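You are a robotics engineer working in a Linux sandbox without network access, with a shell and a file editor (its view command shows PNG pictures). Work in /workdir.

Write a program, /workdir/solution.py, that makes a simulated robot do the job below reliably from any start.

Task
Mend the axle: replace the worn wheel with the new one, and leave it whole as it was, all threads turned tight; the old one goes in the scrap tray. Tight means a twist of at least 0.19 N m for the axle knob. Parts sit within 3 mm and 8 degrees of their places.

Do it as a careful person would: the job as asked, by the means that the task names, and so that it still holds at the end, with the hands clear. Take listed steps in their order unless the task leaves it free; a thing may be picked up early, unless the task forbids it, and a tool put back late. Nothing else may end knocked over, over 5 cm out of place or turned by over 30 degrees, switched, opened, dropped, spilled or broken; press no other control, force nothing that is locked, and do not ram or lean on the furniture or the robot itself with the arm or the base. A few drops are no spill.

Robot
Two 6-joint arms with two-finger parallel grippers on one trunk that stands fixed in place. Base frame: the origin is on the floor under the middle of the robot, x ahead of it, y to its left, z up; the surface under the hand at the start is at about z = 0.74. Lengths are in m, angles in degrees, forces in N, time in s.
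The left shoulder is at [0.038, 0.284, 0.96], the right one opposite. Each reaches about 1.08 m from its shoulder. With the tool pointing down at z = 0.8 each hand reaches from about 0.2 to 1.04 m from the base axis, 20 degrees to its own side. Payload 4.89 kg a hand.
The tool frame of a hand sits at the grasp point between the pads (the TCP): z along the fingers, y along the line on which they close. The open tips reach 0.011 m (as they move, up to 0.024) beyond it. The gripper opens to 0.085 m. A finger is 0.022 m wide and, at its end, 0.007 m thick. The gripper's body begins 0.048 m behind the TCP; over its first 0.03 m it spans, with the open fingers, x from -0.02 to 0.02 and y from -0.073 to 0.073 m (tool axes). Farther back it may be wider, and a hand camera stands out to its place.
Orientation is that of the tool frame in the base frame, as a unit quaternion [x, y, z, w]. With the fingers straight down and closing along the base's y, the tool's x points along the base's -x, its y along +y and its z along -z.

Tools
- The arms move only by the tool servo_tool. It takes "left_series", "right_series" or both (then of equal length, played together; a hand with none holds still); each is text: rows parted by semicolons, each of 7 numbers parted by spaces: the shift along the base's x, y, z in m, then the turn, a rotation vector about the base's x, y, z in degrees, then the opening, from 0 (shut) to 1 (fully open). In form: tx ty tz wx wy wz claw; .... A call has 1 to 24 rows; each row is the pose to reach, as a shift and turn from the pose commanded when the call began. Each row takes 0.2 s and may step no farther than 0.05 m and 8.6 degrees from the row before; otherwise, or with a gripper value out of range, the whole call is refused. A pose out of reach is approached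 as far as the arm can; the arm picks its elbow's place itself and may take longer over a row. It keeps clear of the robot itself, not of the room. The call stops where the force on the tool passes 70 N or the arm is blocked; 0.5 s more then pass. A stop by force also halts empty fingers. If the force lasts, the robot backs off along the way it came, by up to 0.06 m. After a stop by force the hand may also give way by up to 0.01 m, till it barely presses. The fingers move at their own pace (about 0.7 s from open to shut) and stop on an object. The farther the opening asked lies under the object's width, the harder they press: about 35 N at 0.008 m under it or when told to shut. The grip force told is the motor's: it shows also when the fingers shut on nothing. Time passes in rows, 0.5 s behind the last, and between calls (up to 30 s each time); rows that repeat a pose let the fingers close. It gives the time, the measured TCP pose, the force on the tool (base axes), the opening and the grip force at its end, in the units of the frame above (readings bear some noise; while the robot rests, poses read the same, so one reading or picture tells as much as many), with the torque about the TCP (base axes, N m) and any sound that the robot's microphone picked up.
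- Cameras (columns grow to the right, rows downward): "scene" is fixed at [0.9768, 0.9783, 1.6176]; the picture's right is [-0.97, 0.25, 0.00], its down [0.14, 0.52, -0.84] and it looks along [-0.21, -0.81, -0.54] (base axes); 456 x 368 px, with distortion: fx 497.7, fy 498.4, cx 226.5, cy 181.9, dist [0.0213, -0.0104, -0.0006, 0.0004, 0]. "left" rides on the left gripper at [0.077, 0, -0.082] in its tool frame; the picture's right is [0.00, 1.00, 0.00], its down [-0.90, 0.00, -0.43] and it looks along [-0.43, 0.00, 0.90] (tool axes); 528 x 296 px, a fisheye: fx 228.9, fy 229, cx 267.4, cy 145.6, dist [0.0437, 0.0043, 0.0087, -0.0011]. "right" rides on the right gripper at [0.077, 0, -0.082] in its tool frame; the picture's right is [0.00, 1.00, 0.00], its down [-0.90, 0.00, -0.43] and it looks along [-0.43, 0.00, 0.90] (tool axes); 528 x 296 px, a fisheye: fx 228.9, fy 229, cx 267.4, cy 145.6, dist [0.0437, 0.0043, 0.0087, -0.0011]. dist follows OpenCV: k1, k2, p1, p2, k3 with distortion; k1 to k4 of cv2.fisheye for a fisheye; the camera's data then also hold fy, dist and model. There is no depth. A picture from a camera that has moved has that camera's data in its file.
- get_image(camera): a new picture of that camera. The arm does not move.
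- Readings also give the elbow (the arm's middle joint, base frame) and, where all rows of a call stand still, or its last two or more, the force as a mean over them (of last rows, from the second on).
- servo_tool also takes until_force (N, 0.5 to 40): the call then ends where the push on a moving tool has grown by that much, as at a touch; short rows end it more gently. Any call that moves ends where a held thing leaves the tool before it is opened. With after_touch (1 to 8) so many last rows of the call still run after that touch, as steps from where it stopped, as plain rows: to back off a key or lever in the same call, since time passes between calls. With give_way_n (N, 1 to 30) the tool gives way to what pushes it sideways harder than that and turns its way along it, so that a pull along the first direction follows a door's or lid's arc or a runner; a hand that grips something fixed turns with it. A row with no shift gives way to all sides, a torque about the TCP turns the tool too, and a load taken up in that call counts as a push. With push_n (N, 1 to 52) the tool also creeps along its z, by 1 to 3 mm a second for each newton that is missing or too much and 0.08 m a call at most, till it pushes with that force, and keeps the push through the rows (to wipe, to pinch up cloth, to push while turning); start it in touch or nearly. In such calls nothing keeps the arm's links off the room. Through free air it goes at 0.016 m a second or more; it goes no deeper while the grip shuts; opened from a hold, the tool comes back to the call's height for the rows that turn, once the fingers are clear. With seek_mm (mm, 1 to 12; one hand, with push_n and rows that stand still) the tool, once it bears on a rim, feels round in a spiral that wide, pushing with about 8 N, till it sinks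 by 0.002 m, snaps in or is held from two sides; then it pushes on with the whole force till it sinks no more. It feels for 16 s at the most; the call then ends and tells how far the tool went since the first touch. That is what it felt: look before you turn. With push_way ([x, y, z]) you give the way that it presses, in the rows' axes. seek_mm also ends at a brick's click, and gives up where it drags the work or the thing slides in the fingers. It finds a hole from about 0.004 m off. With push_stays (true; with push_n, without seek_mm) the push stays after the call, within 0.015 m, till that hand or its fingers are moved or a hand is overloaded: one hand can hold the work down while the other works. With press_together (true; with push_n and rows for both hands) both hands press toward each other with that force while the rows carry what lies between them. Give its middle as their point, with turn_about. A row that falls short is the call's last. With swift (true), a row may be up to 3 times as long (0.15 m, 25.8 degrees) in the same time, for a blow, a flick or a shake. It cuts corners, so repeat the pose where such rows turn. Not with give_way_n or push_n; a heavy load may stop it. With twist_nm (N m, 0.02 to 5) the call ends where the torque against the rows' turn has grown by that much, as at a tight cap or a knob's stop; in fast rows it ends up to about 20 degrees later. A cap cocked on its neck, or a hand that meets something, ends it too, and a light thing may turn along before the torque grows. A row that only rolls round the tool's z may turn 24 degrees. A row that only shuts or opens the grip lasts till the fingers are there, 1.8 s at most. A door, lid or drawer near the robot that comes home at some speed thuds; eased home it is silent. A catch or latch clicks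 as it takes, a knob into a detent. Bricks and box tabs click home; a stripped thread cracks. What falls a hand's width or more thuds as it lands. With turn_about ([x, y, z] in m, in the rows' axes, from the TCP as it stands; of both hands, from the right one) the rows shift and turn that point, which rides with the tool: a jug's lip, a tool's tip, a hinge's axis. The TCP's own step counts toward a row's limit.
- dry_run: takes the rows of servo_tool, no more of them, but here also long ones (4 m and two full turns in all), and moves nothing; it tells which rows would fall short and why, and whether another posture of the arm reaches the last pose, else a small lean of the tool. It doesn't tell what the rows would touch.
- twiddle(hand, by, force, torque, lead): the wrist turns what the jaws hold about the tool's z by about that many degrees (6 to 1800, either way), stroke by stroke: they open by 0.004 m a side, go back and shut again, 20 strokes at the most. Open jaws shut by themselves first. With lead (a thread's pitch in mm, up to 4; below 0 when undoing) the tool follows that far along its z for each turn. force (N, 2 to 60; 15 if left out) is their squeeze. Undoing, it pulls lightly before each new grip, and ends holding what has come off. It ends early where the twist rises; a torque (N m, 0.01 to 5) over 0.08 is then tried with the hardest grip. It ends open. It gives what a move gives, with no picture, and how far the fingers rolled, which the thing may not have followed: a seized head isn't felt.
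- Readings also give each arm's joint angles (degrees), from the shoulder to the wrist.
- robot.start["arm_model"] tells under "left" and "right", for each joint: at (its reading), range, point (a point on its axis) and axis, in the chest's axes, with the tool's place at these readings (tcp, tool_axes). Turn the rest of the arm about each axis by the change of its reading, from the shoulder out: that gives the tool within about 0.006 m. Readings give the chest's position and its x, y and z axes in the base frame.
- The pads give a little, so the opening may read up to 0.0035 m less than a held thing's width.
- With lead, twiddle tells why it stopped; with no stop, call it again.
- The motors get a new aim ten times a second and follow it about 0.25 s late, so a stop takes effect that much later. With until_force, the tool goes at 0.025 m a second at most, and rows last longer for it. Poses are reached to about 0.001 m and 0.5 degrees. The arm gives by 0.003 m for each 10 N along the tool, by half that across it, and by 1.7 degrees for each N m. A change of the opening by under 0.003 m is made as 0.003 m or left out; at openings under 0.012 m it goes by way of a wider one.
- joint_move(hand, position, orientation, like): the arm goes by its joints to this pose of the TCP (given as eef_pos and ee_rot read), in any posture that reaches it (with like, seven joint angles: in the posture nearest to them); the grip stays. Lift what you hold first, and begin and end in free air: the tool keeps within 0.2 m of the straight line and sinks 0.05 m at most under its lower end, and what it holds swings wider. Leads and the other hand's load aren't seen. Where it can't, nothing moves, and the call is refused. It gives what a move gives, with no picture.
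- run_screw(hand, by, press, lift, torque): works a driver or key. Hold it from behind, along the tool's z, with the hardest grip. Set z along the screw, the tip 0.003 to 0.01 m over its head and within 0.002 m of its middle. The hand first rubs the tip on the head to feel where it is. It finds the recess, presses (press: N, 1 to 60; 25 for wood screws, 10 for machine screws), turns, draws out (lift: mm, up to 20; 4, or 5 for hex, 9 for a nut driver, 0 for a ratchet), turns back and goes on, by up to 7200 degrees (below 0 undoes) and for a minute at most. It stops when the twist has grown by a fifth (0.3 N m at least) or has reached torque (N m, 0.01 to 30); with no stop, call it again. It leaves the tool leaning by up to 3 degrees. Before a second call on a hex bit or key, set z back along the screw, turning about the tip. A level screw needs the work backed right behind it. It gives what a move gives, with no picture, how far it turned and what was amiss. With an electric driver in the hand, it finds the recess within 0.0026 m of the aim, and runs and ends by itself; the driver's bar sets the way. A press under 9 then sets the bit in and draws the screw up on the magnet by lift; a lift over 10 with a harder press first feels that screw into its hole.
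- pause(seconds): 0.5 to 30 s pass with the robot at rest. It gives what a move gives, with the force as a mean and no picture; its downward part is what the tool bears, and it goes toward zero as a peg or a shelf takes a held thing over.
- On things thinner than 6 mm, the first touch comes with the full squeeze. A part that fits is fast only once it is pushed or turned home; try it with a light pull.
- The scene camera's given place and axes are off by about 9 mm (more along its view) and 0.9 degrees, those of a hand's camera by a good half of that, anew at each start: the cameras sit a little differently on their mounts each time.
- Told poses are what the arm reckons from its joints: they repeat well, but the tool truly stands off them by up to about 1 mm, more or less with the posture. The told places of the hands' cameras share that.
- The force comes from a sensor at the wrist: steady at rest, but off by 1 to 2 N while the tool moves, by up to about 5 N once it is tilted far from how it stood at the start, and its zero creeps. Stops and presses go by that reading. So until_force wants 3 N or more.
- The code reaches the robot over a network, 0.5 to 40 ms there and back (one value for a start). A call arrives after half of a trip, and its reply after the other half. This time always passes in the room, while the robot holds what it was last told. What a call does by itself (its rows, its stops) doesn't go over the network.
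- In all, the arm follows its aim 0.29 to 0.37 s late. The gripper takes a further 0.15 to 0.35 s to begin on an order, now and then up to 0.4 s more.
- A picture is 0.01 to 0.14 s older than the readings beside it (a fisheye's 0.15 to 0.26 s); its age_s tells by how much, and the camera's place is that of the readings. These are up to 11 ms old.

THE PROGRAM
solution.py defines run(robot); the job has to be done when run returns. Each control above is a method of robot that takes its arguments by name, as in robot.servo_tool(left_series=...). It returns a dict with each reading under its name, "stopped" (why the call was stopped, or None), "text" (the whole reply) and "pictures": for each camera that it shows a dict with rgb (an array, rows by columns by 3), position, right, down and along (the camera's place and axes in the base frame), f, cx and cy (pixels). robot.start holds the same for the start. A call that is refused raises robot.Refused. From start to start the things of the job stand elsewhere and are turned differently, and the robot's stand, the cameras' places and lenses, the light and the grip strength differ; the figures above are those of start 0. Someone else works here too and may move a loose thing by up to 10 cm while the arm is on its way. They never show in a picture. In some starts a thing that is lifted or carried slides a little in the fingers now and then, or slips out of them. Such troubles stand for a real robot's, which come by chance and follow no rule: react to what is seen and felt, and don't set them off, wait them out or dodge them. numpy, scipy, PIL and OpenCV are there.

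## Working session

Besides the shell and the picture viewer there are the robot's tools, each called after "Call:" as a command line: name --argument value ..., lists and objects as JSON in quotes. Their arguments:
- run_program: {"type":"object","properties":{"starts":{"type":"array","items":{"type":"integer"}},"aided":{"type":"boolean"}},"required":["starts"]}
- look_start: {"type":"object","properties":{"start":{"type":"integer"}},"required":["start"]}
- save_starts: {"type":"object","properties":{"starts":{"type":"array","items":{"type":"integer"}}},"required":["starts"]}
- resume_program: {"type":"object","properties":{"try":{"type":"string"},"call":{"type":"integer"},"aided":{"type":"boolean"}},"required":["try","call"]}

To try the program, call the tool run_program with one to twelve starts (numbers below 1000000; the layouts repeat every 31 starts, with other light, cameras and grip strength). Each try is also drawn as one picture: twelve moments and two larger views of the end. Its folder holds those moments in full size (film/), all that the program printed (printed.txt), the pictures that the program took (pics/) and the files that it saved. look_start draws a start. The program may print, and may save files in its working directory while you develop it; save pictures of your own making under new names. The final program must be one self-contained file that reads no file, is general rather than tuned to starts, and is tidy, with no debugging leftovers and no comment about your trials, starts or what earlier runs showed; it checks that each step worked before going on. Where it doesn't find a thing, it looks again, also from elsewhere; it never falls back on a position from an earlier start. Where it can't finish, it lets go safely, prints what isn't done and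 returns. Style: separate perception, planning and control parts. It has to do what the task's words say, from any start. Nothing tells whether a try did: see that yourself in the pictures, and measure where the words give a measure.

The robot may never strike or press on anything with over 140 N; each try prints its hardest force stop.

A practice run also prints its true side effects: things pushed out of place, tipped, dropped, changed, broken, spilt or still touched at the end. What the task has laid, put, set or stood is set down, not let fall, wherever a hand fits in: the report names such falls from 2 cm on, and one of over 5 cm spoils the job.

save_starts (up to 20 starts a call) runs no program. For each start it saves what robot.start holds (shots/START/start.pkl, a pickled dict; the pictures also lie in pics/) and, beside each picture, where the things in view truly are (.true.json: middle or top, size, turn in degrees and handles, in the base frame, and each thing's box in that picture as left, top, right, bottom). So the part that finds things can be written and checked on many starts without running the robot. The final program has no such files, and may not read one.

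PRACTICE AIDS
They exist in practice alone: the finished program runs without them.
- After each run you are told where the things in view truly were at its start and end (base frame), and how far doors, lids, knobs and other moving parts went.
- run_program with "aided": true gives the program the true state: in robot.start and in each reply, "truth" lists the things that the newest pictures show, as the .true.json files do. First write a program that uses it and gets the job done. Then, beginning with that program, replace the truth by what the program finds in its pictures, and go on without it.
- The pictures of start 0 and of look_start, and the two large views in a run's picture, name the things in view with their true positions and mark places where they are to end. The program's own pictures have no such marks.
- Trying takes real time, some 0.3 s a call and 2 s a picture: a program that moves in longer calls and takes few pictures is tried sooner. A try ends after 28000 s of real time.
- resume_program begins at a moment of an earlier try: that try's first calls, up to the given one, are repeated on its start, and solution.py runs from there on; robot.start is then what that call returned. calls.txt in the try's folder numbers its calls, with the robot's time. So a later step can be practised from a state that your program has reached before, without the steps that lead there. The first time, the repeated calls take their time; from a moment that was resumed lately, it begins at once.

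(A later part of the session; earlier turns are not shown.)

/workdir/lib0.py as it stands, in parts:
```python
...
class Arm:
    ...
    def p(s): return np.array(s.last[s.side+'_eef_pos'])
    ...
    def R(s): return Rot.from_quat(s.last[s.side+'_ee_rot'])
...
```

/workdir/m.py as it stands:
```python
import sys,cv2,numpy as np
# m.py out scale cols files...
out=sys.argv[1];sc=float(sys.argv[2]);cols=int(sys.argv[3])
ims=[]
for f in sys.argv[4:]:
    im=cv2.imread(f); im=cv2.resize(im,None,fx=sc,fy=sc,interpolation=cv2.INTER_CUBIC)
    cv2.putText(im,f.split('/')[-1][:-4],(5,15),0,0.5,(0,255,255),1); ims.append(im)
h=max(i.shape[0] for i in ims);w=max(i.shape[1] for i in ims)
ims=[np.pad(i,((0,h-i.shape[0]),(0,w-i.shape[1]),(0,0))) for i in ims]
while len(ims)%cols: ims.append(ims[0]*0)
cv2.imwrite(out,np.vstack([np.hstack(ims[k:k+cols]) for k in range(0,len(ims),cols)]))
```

Call:
resume_program --try "010_start5" --call 280 --aided true

```text
start 5: the program ran to its end; ended at 807 s after 63 calls; force stops 0; side effects: wa knob is still touched; picture: runs/011_start5/film.png
truly, at the start (base frame, m): wheel middle [0.6, 0.2, 0.789], turned -90.0 degrees; wheel middle [0.476, 0.061, 0.749], turned 3.0 degrees; long spacer middle [0.6, 0.2, 0.844], turned -90.0 degrees; wheel middle [0.6, 0.2, 0.867], turned -90.0 degrees; wheel middle [0.6, 0.2, 0.899], turned -90.0 degrees; axle knob middle [0.6, 0.2, 0.918], turned -90.0 degrees; worn wheel middle [0.6, 0.2, 0.821], turned -90.0 degrees; scrap tray top [0.623, -0.121, 0.744], turned -72.0 degrees; scrap tray middle [0.623, -0.121, 0.755], turned -72.0 degrees
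truly, at the end (base frame, m): wheel middle [0.6, 0.2, 0.789], turned -90.0 degrees; wheel middle [0.6, 0.2, 0.821], turned 4.0 degrees; long spacer middle [0.6, 0.2, 0.844], turned -90.0 degrees; wheel middle [0.6, 0.2, 0.867], turned -95.0 degrees; short spacer middle [0.6, 0.2, 0.883], turned -68.0 degrees; wheel middle [0.6, 0.2, 0.899], turned -90.0 degrees; axle knob middle [0.6, 0.2, 0.918], turned -78.0 degrees; worn wheel middle [0.45, 0.199, 0.749], turned -90.0 degrees; scrap tray top [0.623, -0.121, 0.744], turned -72.0 degrees; axle leaflet middle [0.846, 0.137, 0.873], turned -95.0 degrees; scrap tray middle [0.623, -0.121, 0.755], turned -72.0 degrees
1 0.28 [0.9, 0.0, 0.7] 0.0329 []
6.4 0.31 [0.7, 0.1, 0.7] 0.0329 []
4.4 0.35 [0.7, 0.2, 1.2] 0.0329 []
2.4 0.38 [0.5, 0.4, 1.1] 0.0329 []
0.5 0.39 [0.3, 0.1, 0.6] 0.0329 []
-1.4 0.37 [0.8, 0.4, 0.8] 0.0329 []
-3.4 0.38 [0.8, 0.2, 1.0] 0.0329 []
-4.8 0.74 [0.8, 0.3, 1.1] 0.0329 []
-6.7 0.85 [0.7, -0.1, 0.8] 0.0333 []
-9.3 0.66 [0.9, -0.1, 1.2] 0.0337 []
-11.4 0.53 [0.6, 0.5, 1.2] 0.0337 []
-13.3 0.56 [0.6, 0.5, 0.9] 0.0337 []
-15.4 0.52 [0.4, 0.1, 0.6] 0.034 []
-17.2 0.48 [0.7, 0.4, 0.6] 0.034 []
-19.6 0.44 [0.1, 0.1, 1.0] 0.034 []
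-21.5 0.41 [0.3, 0.2, 0.8] 0.0337 []
-23.7 0.36 [1.3, -2.3, 1.1] 0.0337 []
-25.8 0.29 [0.7, -0.1, 1.0] 0.0337 []
-28.1 0.19 [0.3, -2.4, 1.0] 0.0333 []
-29.5 0.34 [0.5, -0.3, 1.0] 0.0333 []
-31.3 0.45 [0.9, -0.3, 1.1] 0.0329 []
-33.1 0.61 [0.8, -0.4, 0.5] 0.0329 []
-34.9 0.76 [0.7, -0.1, 0.6] 0.0329 []
-36.6 0.86 [0.5, -0.2, 0.7] 0.0333 []
-39.2 0.66 [0.6, -0.5, 0.7] 0.0337 []
-41.3 0.63 [0.3, 0.3, 0.6] 0.0337 []
-43.1 0.59 [0.2, 0.2, 0.9] 0.0337 []
-45.3 0.53 [0.6, 0.3, 0.6] 0.034 []
-47.5 0.47 [0.3, 0.5, 1.0] 0.034 []
-49.4 0.45 [0.3, 0.4, 0.6] 0.034 []
-51.4 0.39 [0.7, 0.7, 0.7] 0.0337 []
-53.6 0.36 [0.6, 0.5, 0.6] 0.0337 []
-55.7 0.32 [0.8, 0.2, 0.6] 0.0337 []
-58.2 0.18 [-2.2, -0.5, 0.9] 0.0333 []
-59.6 0.35 [-0.1, -1.9, 0.9] 0.0333 []
-61.5 0.45 [-2.1, -1.9, 1.1] 0.0329 []
-63.1 0.6 [0.6, -2.1, 0.9] 0.0329 []
-64.8 0.74 [-2.1, -1.3, 1.6] 0.0333 []
-66.8 0.84 [-2.4, -2.7, 0.8] 0.0333 []
-69.0 0.64 [-2.2, -3.6, 0.3] 0.0337 []
-71.3 0.59 [-2.5, -0.2, 0.3] 0.0337 []
-73.4 0.58 [-1.7, -1.1, 0.6] 0.0337 []
-75.3 0.52 [-2.0, -0.6, 0.7] 0.034 []
-77.3 0.5 [-2.1, -1.0, 0.9] 0.034 []
-79.7 0.45 [-2.1, -0.8, 0.9] 0.034 []
-81.6 0.37 [-2.1, -1.7, 0.9] 0.0337 []
t: 806.8
left_eef_pos: [0.6002, 0.2003, 0.933]
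left_ee_rot: [0.654, 0.757, -0.002, -0.001]
left_ft_force: [-2.1, -1.7, 0.9]
left_wrist_torque: [-0.1, 0.1, 0.37]
left_width: 0.0337
left_grasp_force: 35.9
left_joint angles: [8.8, 17.2, 0.0, 102.0, 119.0, 89.8, -72.9]
left_elbow: [0.183, 0.394, 1.3661]
right_eef_pos: [0.4197, -0.2995, 1.0995]
right_ee_rot: [-0.001, 1.0, -0.001, -0.001]
right_ft_force: [0.0, 0.4, 0.3]
right_wrist_torque: [-0.04, -0.01, 0.01]
right_width: 0.0851
right_grasp_force: 0.1
right_joint angles: [-2.1, -18.6, 0.0, 111.7, 92.9, 90.1, -2.2]
right_elbow: [-0.0751, -0.4079, 1.363]
left joints allow a turn about the tool's z of: [100.0, -240.0]
chest position: [-0.0003, -0.0002, 0.9602]
chest axes: [[1.0, 0.0, 0.0001], [0.0, 1.0, 0.0001], [-0.0001, -0.0001, 1.0]]
```

```bash
cd /workdir; head -66 runs/011_start5/printed.txt | paste - - | cut -c1-200
```

```text
undo	0.0 -0.33 [0.6, 0.6, 0.4] 0.0329 []
1.0 -0.33 [0.7, 0.4, 0.9] 0.0329 []	2.2 -0.32 [0.9, 0.5, 0.8] 0.0329 []
3.2 -0.31 [1.0, 0.3, 0.7] 0.0329 []	4.2 -0.29 [0.5, 0.2, 0.8] 0.0329 []
5.2 -0.28 [0.7, 0.6, 0.5] 0.0329 []	6.2 -0.26 [0.8, 0.8, 0.7] 0.0329 []
7.2 -0.27 [0.9, 0.7, 0.9] 0.0329 []	12.2 -0.19 [0.6, 0.7, 0.8] 0.0329 []
17.4 -0.13 [0.5, 0.7, 0.6] 0.0329 []	22.4 -0.03 [0.6, 0.7, 1.0] 0.0329 []
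27.4 -0.02 [0.7, 0.7, 0.6] 0.0329 []	tighten
24.0 0.07 [0.8, 0.0, 0.7] 0.0329 []	20.0 0.13 [0.3, 0.3, 0.6] 0.0329 []
16.0 0.17 [0.9, 0.0, 0.9] 0.0329 []	12.0 0.23 [0.2, 0.3, 0.5] 0.0329 []
8.1 0.28 [0.9, 0.0, 0.7] 0.0329 []	6.4 0.31 [0.7, 0.1, 0.7] 0.0329 []
4.4 0.35 [0.7, 0.2, 1.2] 0.0329 []	2.4 0.38 [0.5, 0.4, 1.1] 0.0329 []
0.5 0.39 [0.3, 0.1, 0.6] 0.0329 []	-1.4 0.37 [0.8, 0.4, 0.8] 0.0329 []
-3.4 0.38 [0.8, 0.2, 1.0] 0.0329 []	-4.8 0.74 [0.8, 0.3, 1.1] 0.0329 []
-6.7 0.85 [0.7, -0.1, 0.8] 0.0333 []	-9.3 0.66 [0.9, -0.1, 1.2] 0.0337 []
-11.4 0.53 [0.6, 0.5, 1.2] 0.0337 []	-13.3 0.56 [0.6, 0.5, 0.9] 0.0337 []
-15.4 0.52 [0.4, 0.1, 0.6] 0.034 []	-17.2 0.48 [0.7, 0.4, 0.6] 0.034 []
-19.6 0.44 [0.1, 0.1, 1.0] 0.034 []	-21.5 0.41 [0.3, 0.2, 0.8] 0.0337 []
-23.7 0.36 [1.3, -2.3, 1.1] 0.0337 []	-25.8 0.29 [0.7, -0.1, 1.0] 0.0337 []
-28.1 0.19 [0.3, -2.4, 1.0] 0.0333 []	-29.5 0.34 [0.5, -0.3, 1.0] 0.0333 []
-31.3 0.45 [0.9, -0.3, 1.1] 0.0329 []	-33.1 0.61 [0.8, -0.4, 0.5] 0.0329 []
-34.9 0.76 [0.7, -0.1, 0.6] 0.0329 []	-36.6 0.86 [0.5, -0.2, 0.7] 0.0333 []
-39.2 0.66 [0.6, -0.5, 0.7] 0.0337 []	-41.3 0.63 [0.3, 0.3, 0.6] 0.0337 []
-43.1 0.59 [0.2, 0.2, 0.9] 0.0337 []	-45.3 0.53 [0.6, 0.3, 0.6] 0.034 []
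-47.5 0.47 [0.3, 0.5, 1.0] 0.034 []	-49.4 0.45 [0.3, 0.4, 0.6] 0.034 []
-51.4 0.39 [0.7, 0.7, 0.7] 0.0337 []	-53.6 0.36 [0.6, 0.5, 0.6] 0.0337 []
-55.7 0.32 [0.8, 0.2, 0.6] 0.0337 []	-58.2 0.18 [-2.2, -0.5, 0.9] 0.0333 []
-59.6 0.35 [-0.1, -1.9, 0.9] 0.0333 []	-61.5 0.45 [-2.1, -1.9, 1.1] 0.0329 []
-63.1 0.6 [0.6, -2.1, 0.9] 0.0329 []	-64.8 0.74 [-2.1, -1.3, 1.6] 0.0333 []
-66.8 0.84 [-2.4, -2.7, 0.8] 0.0333 []	-69.0 0.64 [-2.2, -3.6, 0.3] 0.0337 []
-71.3 0.59 [-2.5, -0.2, 0.3] 0.0337 []	-73.4 0.58 [-1.7, -1.1, 0.6] 0.0337 []
-75.3 0.52 [-2.0, -0.6, 0.7] 0.034 []	-77.3 0.5 [-2.1, -1.0, 0.9] 0.034 []
-79.7 0.45 [-2.1, -0.8, 0.9] 0.034 []	-81.6 0.37 [-2.1, -1.7, 0.9] 0.0337 []
t: 806.8	left_eef_pos: [0.6002, 0.2003, 0.933]
```

```bash
cd /workdir
cat > cam.py <<'E'
import numpy as np,cv2,pickle
def load(f): return pickle.load(open(f,'rb'))[0]
def proj(p,X):
    X=np.asarray(X,float);M=np.array([p['right'],p['down'],p['along']]);c=(X-p['position'])@M.T
    k=p['dist']
    if p['model']=='fisheye':
        r=np.hypot(c[...,0],c[...,1]);t=np.arctan2(r,c[...,2]);t2=t*t
        s=t*(1+t2*(k[0]+t2*(k[1]+t2*(k[2]+t2*k[3]))))/np.maximum(r,1e-9);x=c[...,0]*s;y=c[...,1]*s
    else:
        x=c[...,0]/c[...,2];y=c[...,1]/c[...,2];r2=x*x+y*y;s=1+r2*(k[0]+r2*(k[1]+r2*k[4]))
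        x,y=x*s+2*k[2]*x*y+k[3]*(r2+2*x*x),y*s+k[2]*(r2+2*y*y)+2*k[3]*x*y
    return np.stack([p['f']*x+p['cx'],p['fy']*y+p['cy']],-1)
def crop(f,box,sc):
    im=cv2.imread(f)[box[1]:box[3],box[0]:box[2]]
    return cv2.resize(im,None,fx=sc,fy=sc,interpolation=cv2.INTER_CUBIC)
E
python3 - <<'E'
from cam import *
D='runs/006_start5/'
a=[crop(D+'d_w3_put.png',(200,120,340,260),4),crop(D+'d_ss_put.png',(200,120,340,260),4),crop('runs/009_start5/e_knob_at.png',(200,120,340,260),4)]
b=[crop(D+'d_look.png',(230,140,370,280),4),crop(D+'d_ls_lift.png',(200,110,340,250),4),crop(D+'d_w2_lift.png',(200,110,340,250),4)]
b[0]=np.clip((b[0]/255.)**0.5*255,0,255).astype('uint8')
cv2.imwrite('v/a.png',np.vstack([np.hstack(a),np.hstack(b)]))
E
```

```text
(no output)
```

View /workdir/v/a.png

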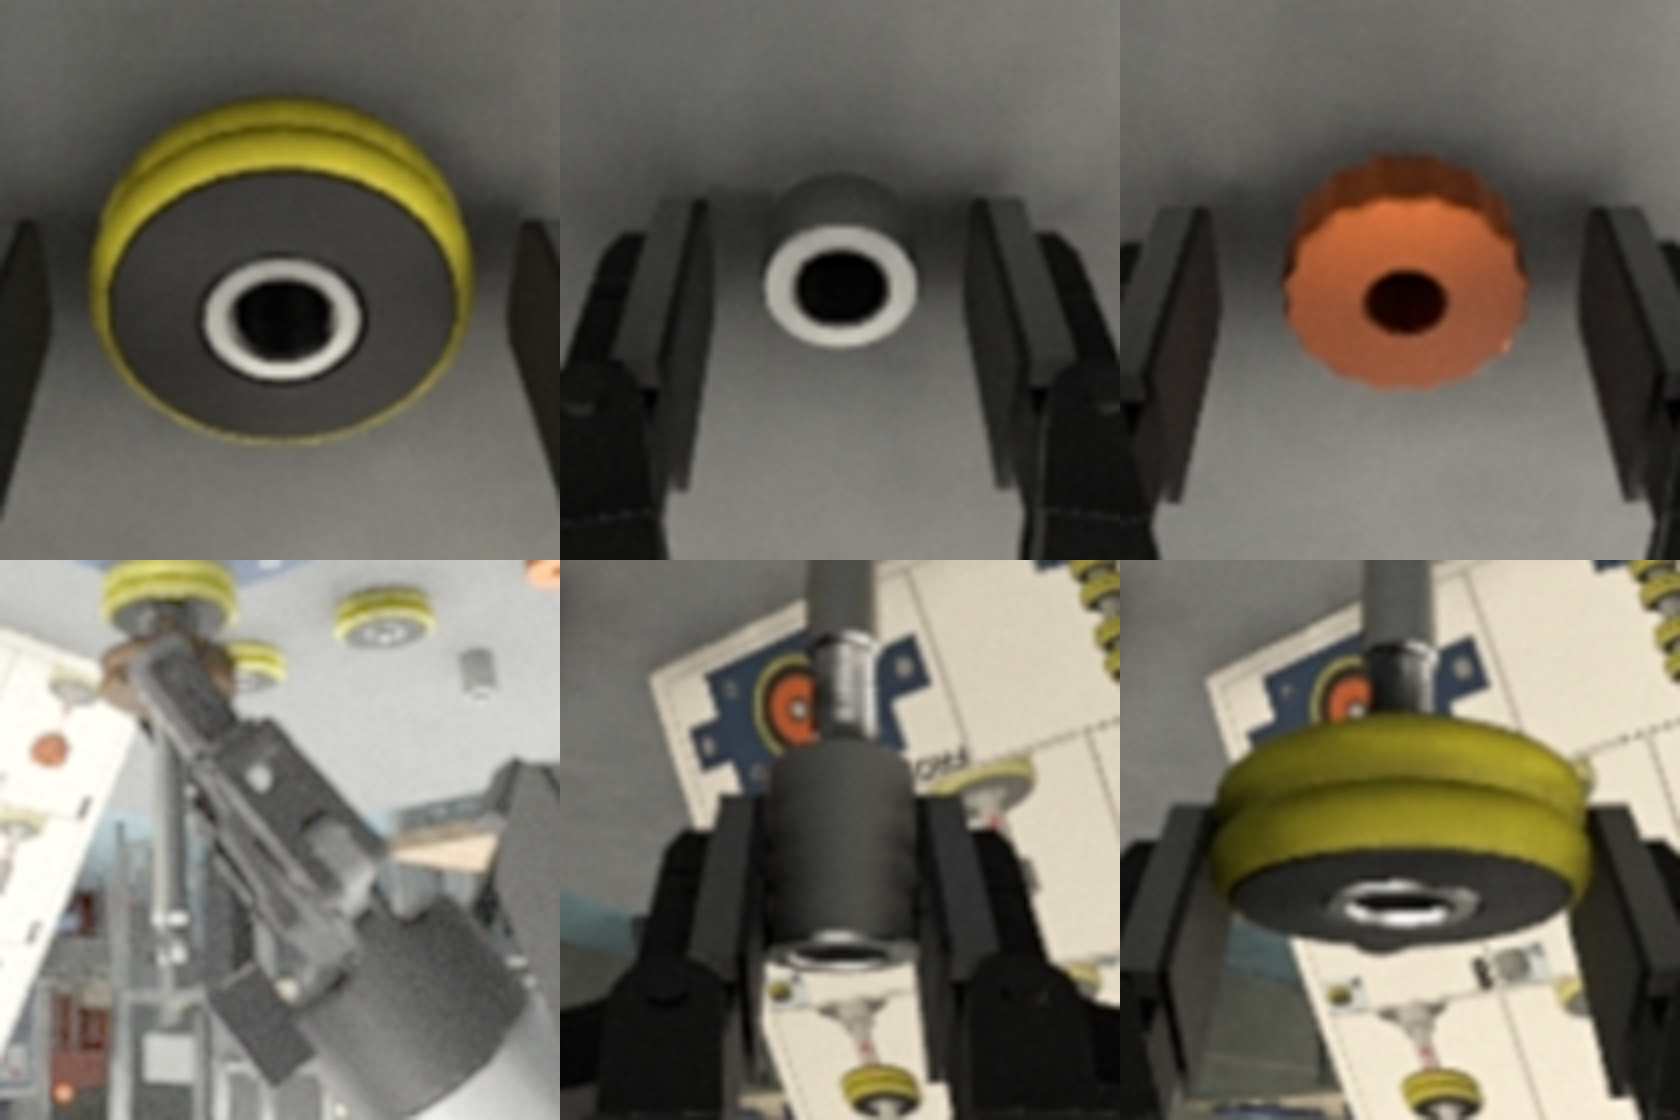

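```bash
cd /workdir; python3 - <<'E'
from cam import *
from scipy.spatial.transform import Rotation as Rot
import json
def draw(im,p,pts,sc,col=(0,0,255),closed=True):
    pts=np.array(pts,float); n=len(pts)
    for i in range(n if closed else n-1):
        q=proj(p,np.linspace(pts[i],pts[(i+1)%n],20)); cv2.polylines(im,[((q+0.5)*sc*8).astype(np.int32)],False,col,1,cv2.LINE_AA,3)
def loc(c,yaw,P):
    return Rot.from_euler('z',yaw,degrees=True).apply(P)+[c[0],c[1],0.74]
def leaf(im,p,c,yaw,sc):
    draw(im,p,loc(c,yaw,[[-.21,-.0965,0],[.21,-.0965,0],[.21,.038,.265],[-.21,.038,.265]]),sc)
    draw(im,p,loc(c,yaw,[[-.21,-.0965,0],[.21,-.0965,0],[.21,.0965,0],[-.21,.0965,0]]),sc,(0,255,0))
def jig(im,p,c,sc):
    for z in (0,0.025): draw(im,p,loc(c,90,[[-.05,-.035,z],[.05,-.035,z],[.05,.035,z],[-.05,.035,z]]),sc)
    draw(im,p,loc(c,90,[[-.07,-.012,.005],[.07,-.012,.005],[.07,.012,.005],[-.07,.012,.005]]),sc,(0,255,0))
out=[]
for f in ('runs/003_start5/a_leaf2.pkl','runs/003_start5/a_side.pkl'):
    p=load(f); im=cv2.resize(p['rgb'][:,:,::-1],None,fx=1.7,fy=1.7,interpolation=cv2.INTER_CUBIC); leaf(im,p,(0.846,0.137),-95,1.7); jig(im,p,(0.6,0.2),1.7); out.append(im)
s=pickle.load(open('shots/1/start.pkl','rb'))
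for c in ('left','right'):
    p=s['pictures'][c]; im=cv2.resize(p['rgb'][:,:,::-1],None,fx=1.7,fy=1.7,interpolation=cv2.INTER_CUBIC); leaf(im,p,(0.553,-0.297),101,1.7); out.append(im)
cv2.imwrite('v/a.png',np.vstack([np.hstack(out[:2]),np.hstack(out[2:])]))
out=[]
for i,side in ((6,'right'),(9,'right'),(10,'left'),(5,'right')):
    s=pickle.load(open(f'shots/{i}/start.pkl','rb')); p=s['pictures']['scene']
    im=cv2.resize(p['rgb'][:,:,::-1],None,fx=4,fy=4,interpolation=cv2.INTER_CUBIC); im=((im/255.)**0.55*255).astype('uint8')
    T=np.array(s[side+'_eef_pos']);R=Rot.from_quat(s[side+'_ee_rot'])
    w=lambda P:R.apply(P)+T
    draw(im,p,w([[0,0,0],[0,0,-0.242]]),4,(0,255,255),False)
    draw(im,p,w([[0,-.0425,0.011],[0,.0425,0.011]]),4,(0,255,255),False)
    for y in(-.02,.02): draw(im,p,w([[.065,y,-.075],[.095,y,-.075],[.095,y,-.105],[.065,y,-.105]]),4)
    a=np.linspace(0,6.28,20)
    for z in (-.1,-.142): draw(im,p,w(np.c_[.04*np.cos(a),.04*np.sin(a),z+0*a]),4,(0,255,0))
    q=(proj(p,w([0.02,0,-.06]))*4).astype(int); im=np.pad(im,((400,400),(400,400),(0,0)))
    out.append(cv2.resize(im[q[1]:q[1]+800,q[0]+80:q[0]+720],None,fx=.7,fy=.7,interpolation=cv2.INTER_AREA))
cv2.imwrite('v/b.png',np.hstack(out))
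E
```

```text
(no output)
```

View /workdir/v/a.png

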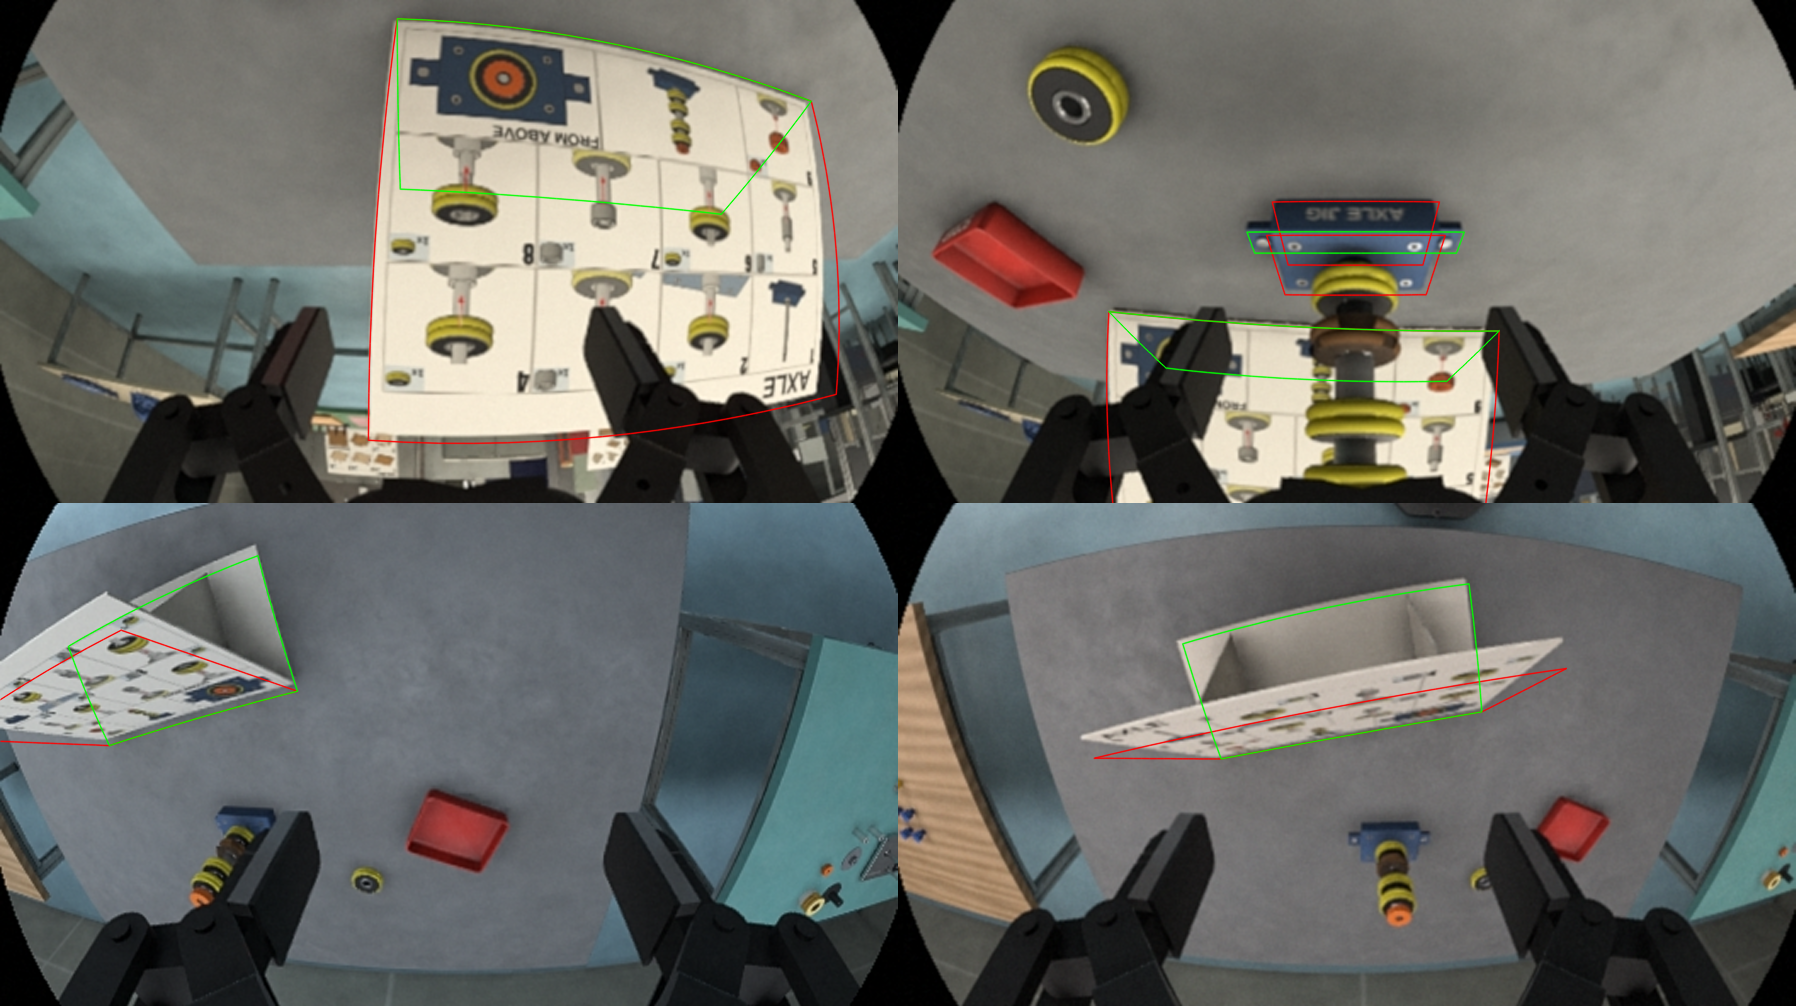

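View /workdir/v/b.png

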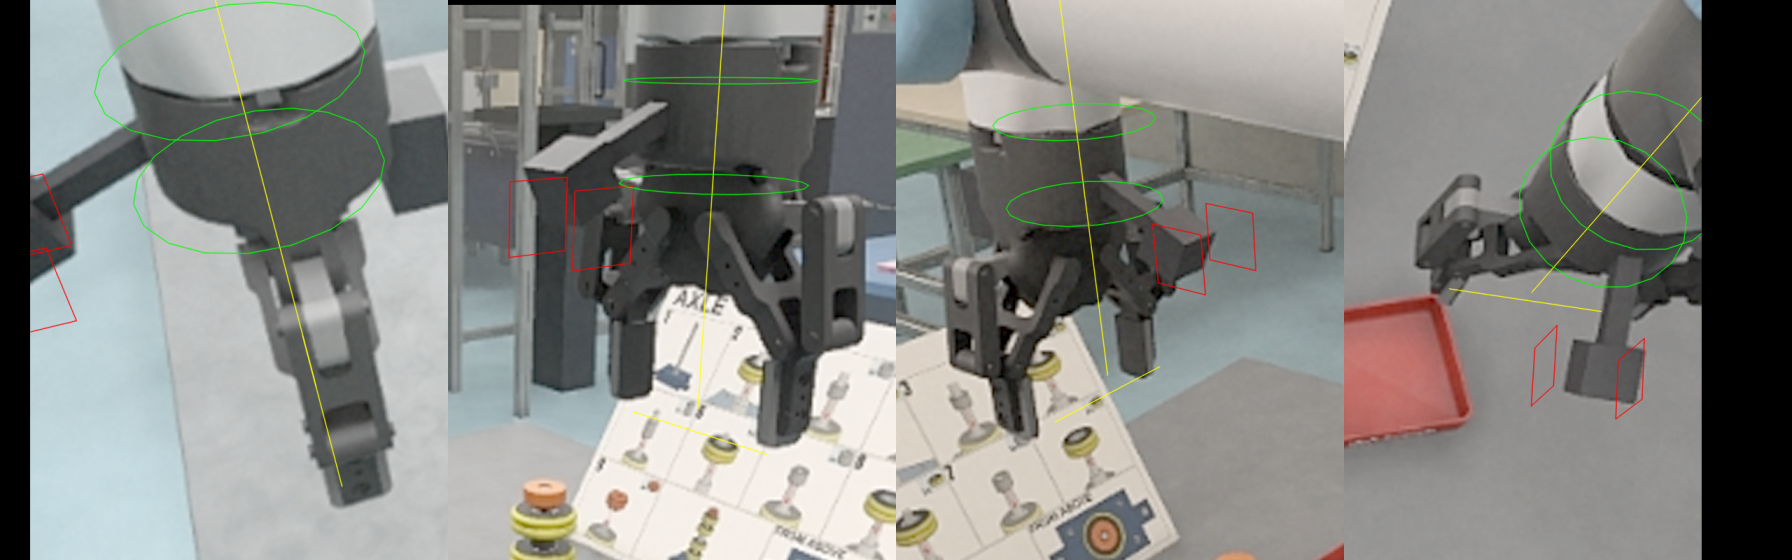

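```bash
cd /workdir
python3 - <<'E'
from cam import *
import json
rows={}
for i in range(31):
    s=pickle.load(open(f'shots/{i}/start.pkl','rb'))
    th=json.load(open(f'shots/{i}/pics/000_scene.true.json'))['things']
    kn=[t for t in th if t['name']=='axle knob'][0]['centre']; tray=[t for t in th if t['name']=='scrap tray'][0]['top']
    for c,p in s['pictures'].items():
        g=np.stack(np.meshgrid(np.linspace(.4,.95,30),np.linspace(-.35,.35,30),[.74]),-1).reshape(-1,3)
        q=np.round(proj(p,g)).astype(int);H,W=p['rgb'].shape[:2];ok=(q[:,0]>=0)&(q[:,0]<W)&(q[:,1]>=0)&(q[:,1]<H)
        px=p['rgb'][q[ok,1],q[ok,0]].astype(float); px=px[px.min(1)>45]
        tab=np.median(px,0); im=p['rgb']/tab
        hsv=cv2.cvtColor(im.astype('f4'),cv2.COLOR_RGB2HSV)
        rows.setdefault('table',[]).append(tab)
        for name,X,sel in (('knob',kn,(8,40)),('tray',tray,(-30,15)),('yellow',[kn[0],kn[1],.867],(40,75)),('jig',[kn[0],kn[1],.76],(190,250))):
            u=np.round(proj(p,X)).astype(int)
            if not(8<u[0]<W-8 and 8<u[1]<H-8): continue
            h=hsv[u[1]-8:u[1]+9,u[0]-8:u[0]+9].reshape(-1,3).copy(); h[h[:,0]>300,0]-=360
            h=h[(h[:,1]>.35)&(h[:,0]>sel[0])&(h[:,0]<sel[1])&(h[:,2]>.3)]
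            if len(h)>15: rows.setdefault(name,[]).append(np.median(h,0))
for k,v in rows.items(): print(k,len(v),np.round(np.percentile(v,[0,10,50,90,100],axis=0).T,2).tolist())
p=load('runs/006_start5/d_all.pkl'); im=p['rgb']/np.median(p['rgb'][:120,200:400].reshape(-1,3),0); hsv=cv2.cvtColor(im.astype('f4'),cv2.COLOR_RGB2HSV)
for n,(u,v) in dict(worn=(139,25),worn2=(147,35),knob=(233,60),leaf=(120,200),leaf2=(180,240),floor=(20,250),floor2=(480,130),ring=(296,60)).items(): print(n,hsv[v,u])
E
```

```text
table 93 [[77.0, 108.4, 131.0, 157.0, 192.0], [76.0, 107.2, 131.0, 159.0, 192.0], [76.0, 103.4, 128.0, 160.0, 192.0]]
knob 89 [[19.35, 20.83, 22.15, 24.8, 28.16], [0.42, 0.5, 0.62, 0.71, 0.74], [0.61, 1.06, 1.46, 1.84, 1.98]]
tray 91 [[2.06, 2.28, 2.68, 3.07, 3.61], [0.45, 0.58, 0.64, 0.68, 0.72], [1.09, 1.49, 1.56, 1.63, 1.73]]
yellow 91 [[52.59, 54.14, 55.09, 55.95, 57.45], [0.54, 0.59, 0.63, 0.66, 0.69], [0.79, 0.96, 1.1, 1.29, 1.42]]
jig 78 [[213.33, 215.49, 216.28, 217.33, 218.04], [0.36, 0.38, 0.4, 0.44, 0.47], [0.54, 0.67, 0.79, 0.92, 1.12]]
worn [29.446995    0.33836523  0.8201439 ]
worn2 [25.960886    0.40970674  0.82733816]
knob [20.774067    0.62483126  1.7769784 ]
leaf [34.34542     0.08559135  1.5683453 ]
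leaf2 [3.3288882e+02 2.9514374e-02 1.6546762e-01]
floor [1.9166975e+02 1.7767045e-01 6.1240309e-01]
floor2 [192.65782      0.19337048   0.82945734]
ring [2.2756757e+02 4.6163041e-02 1.6744186e+00]
```

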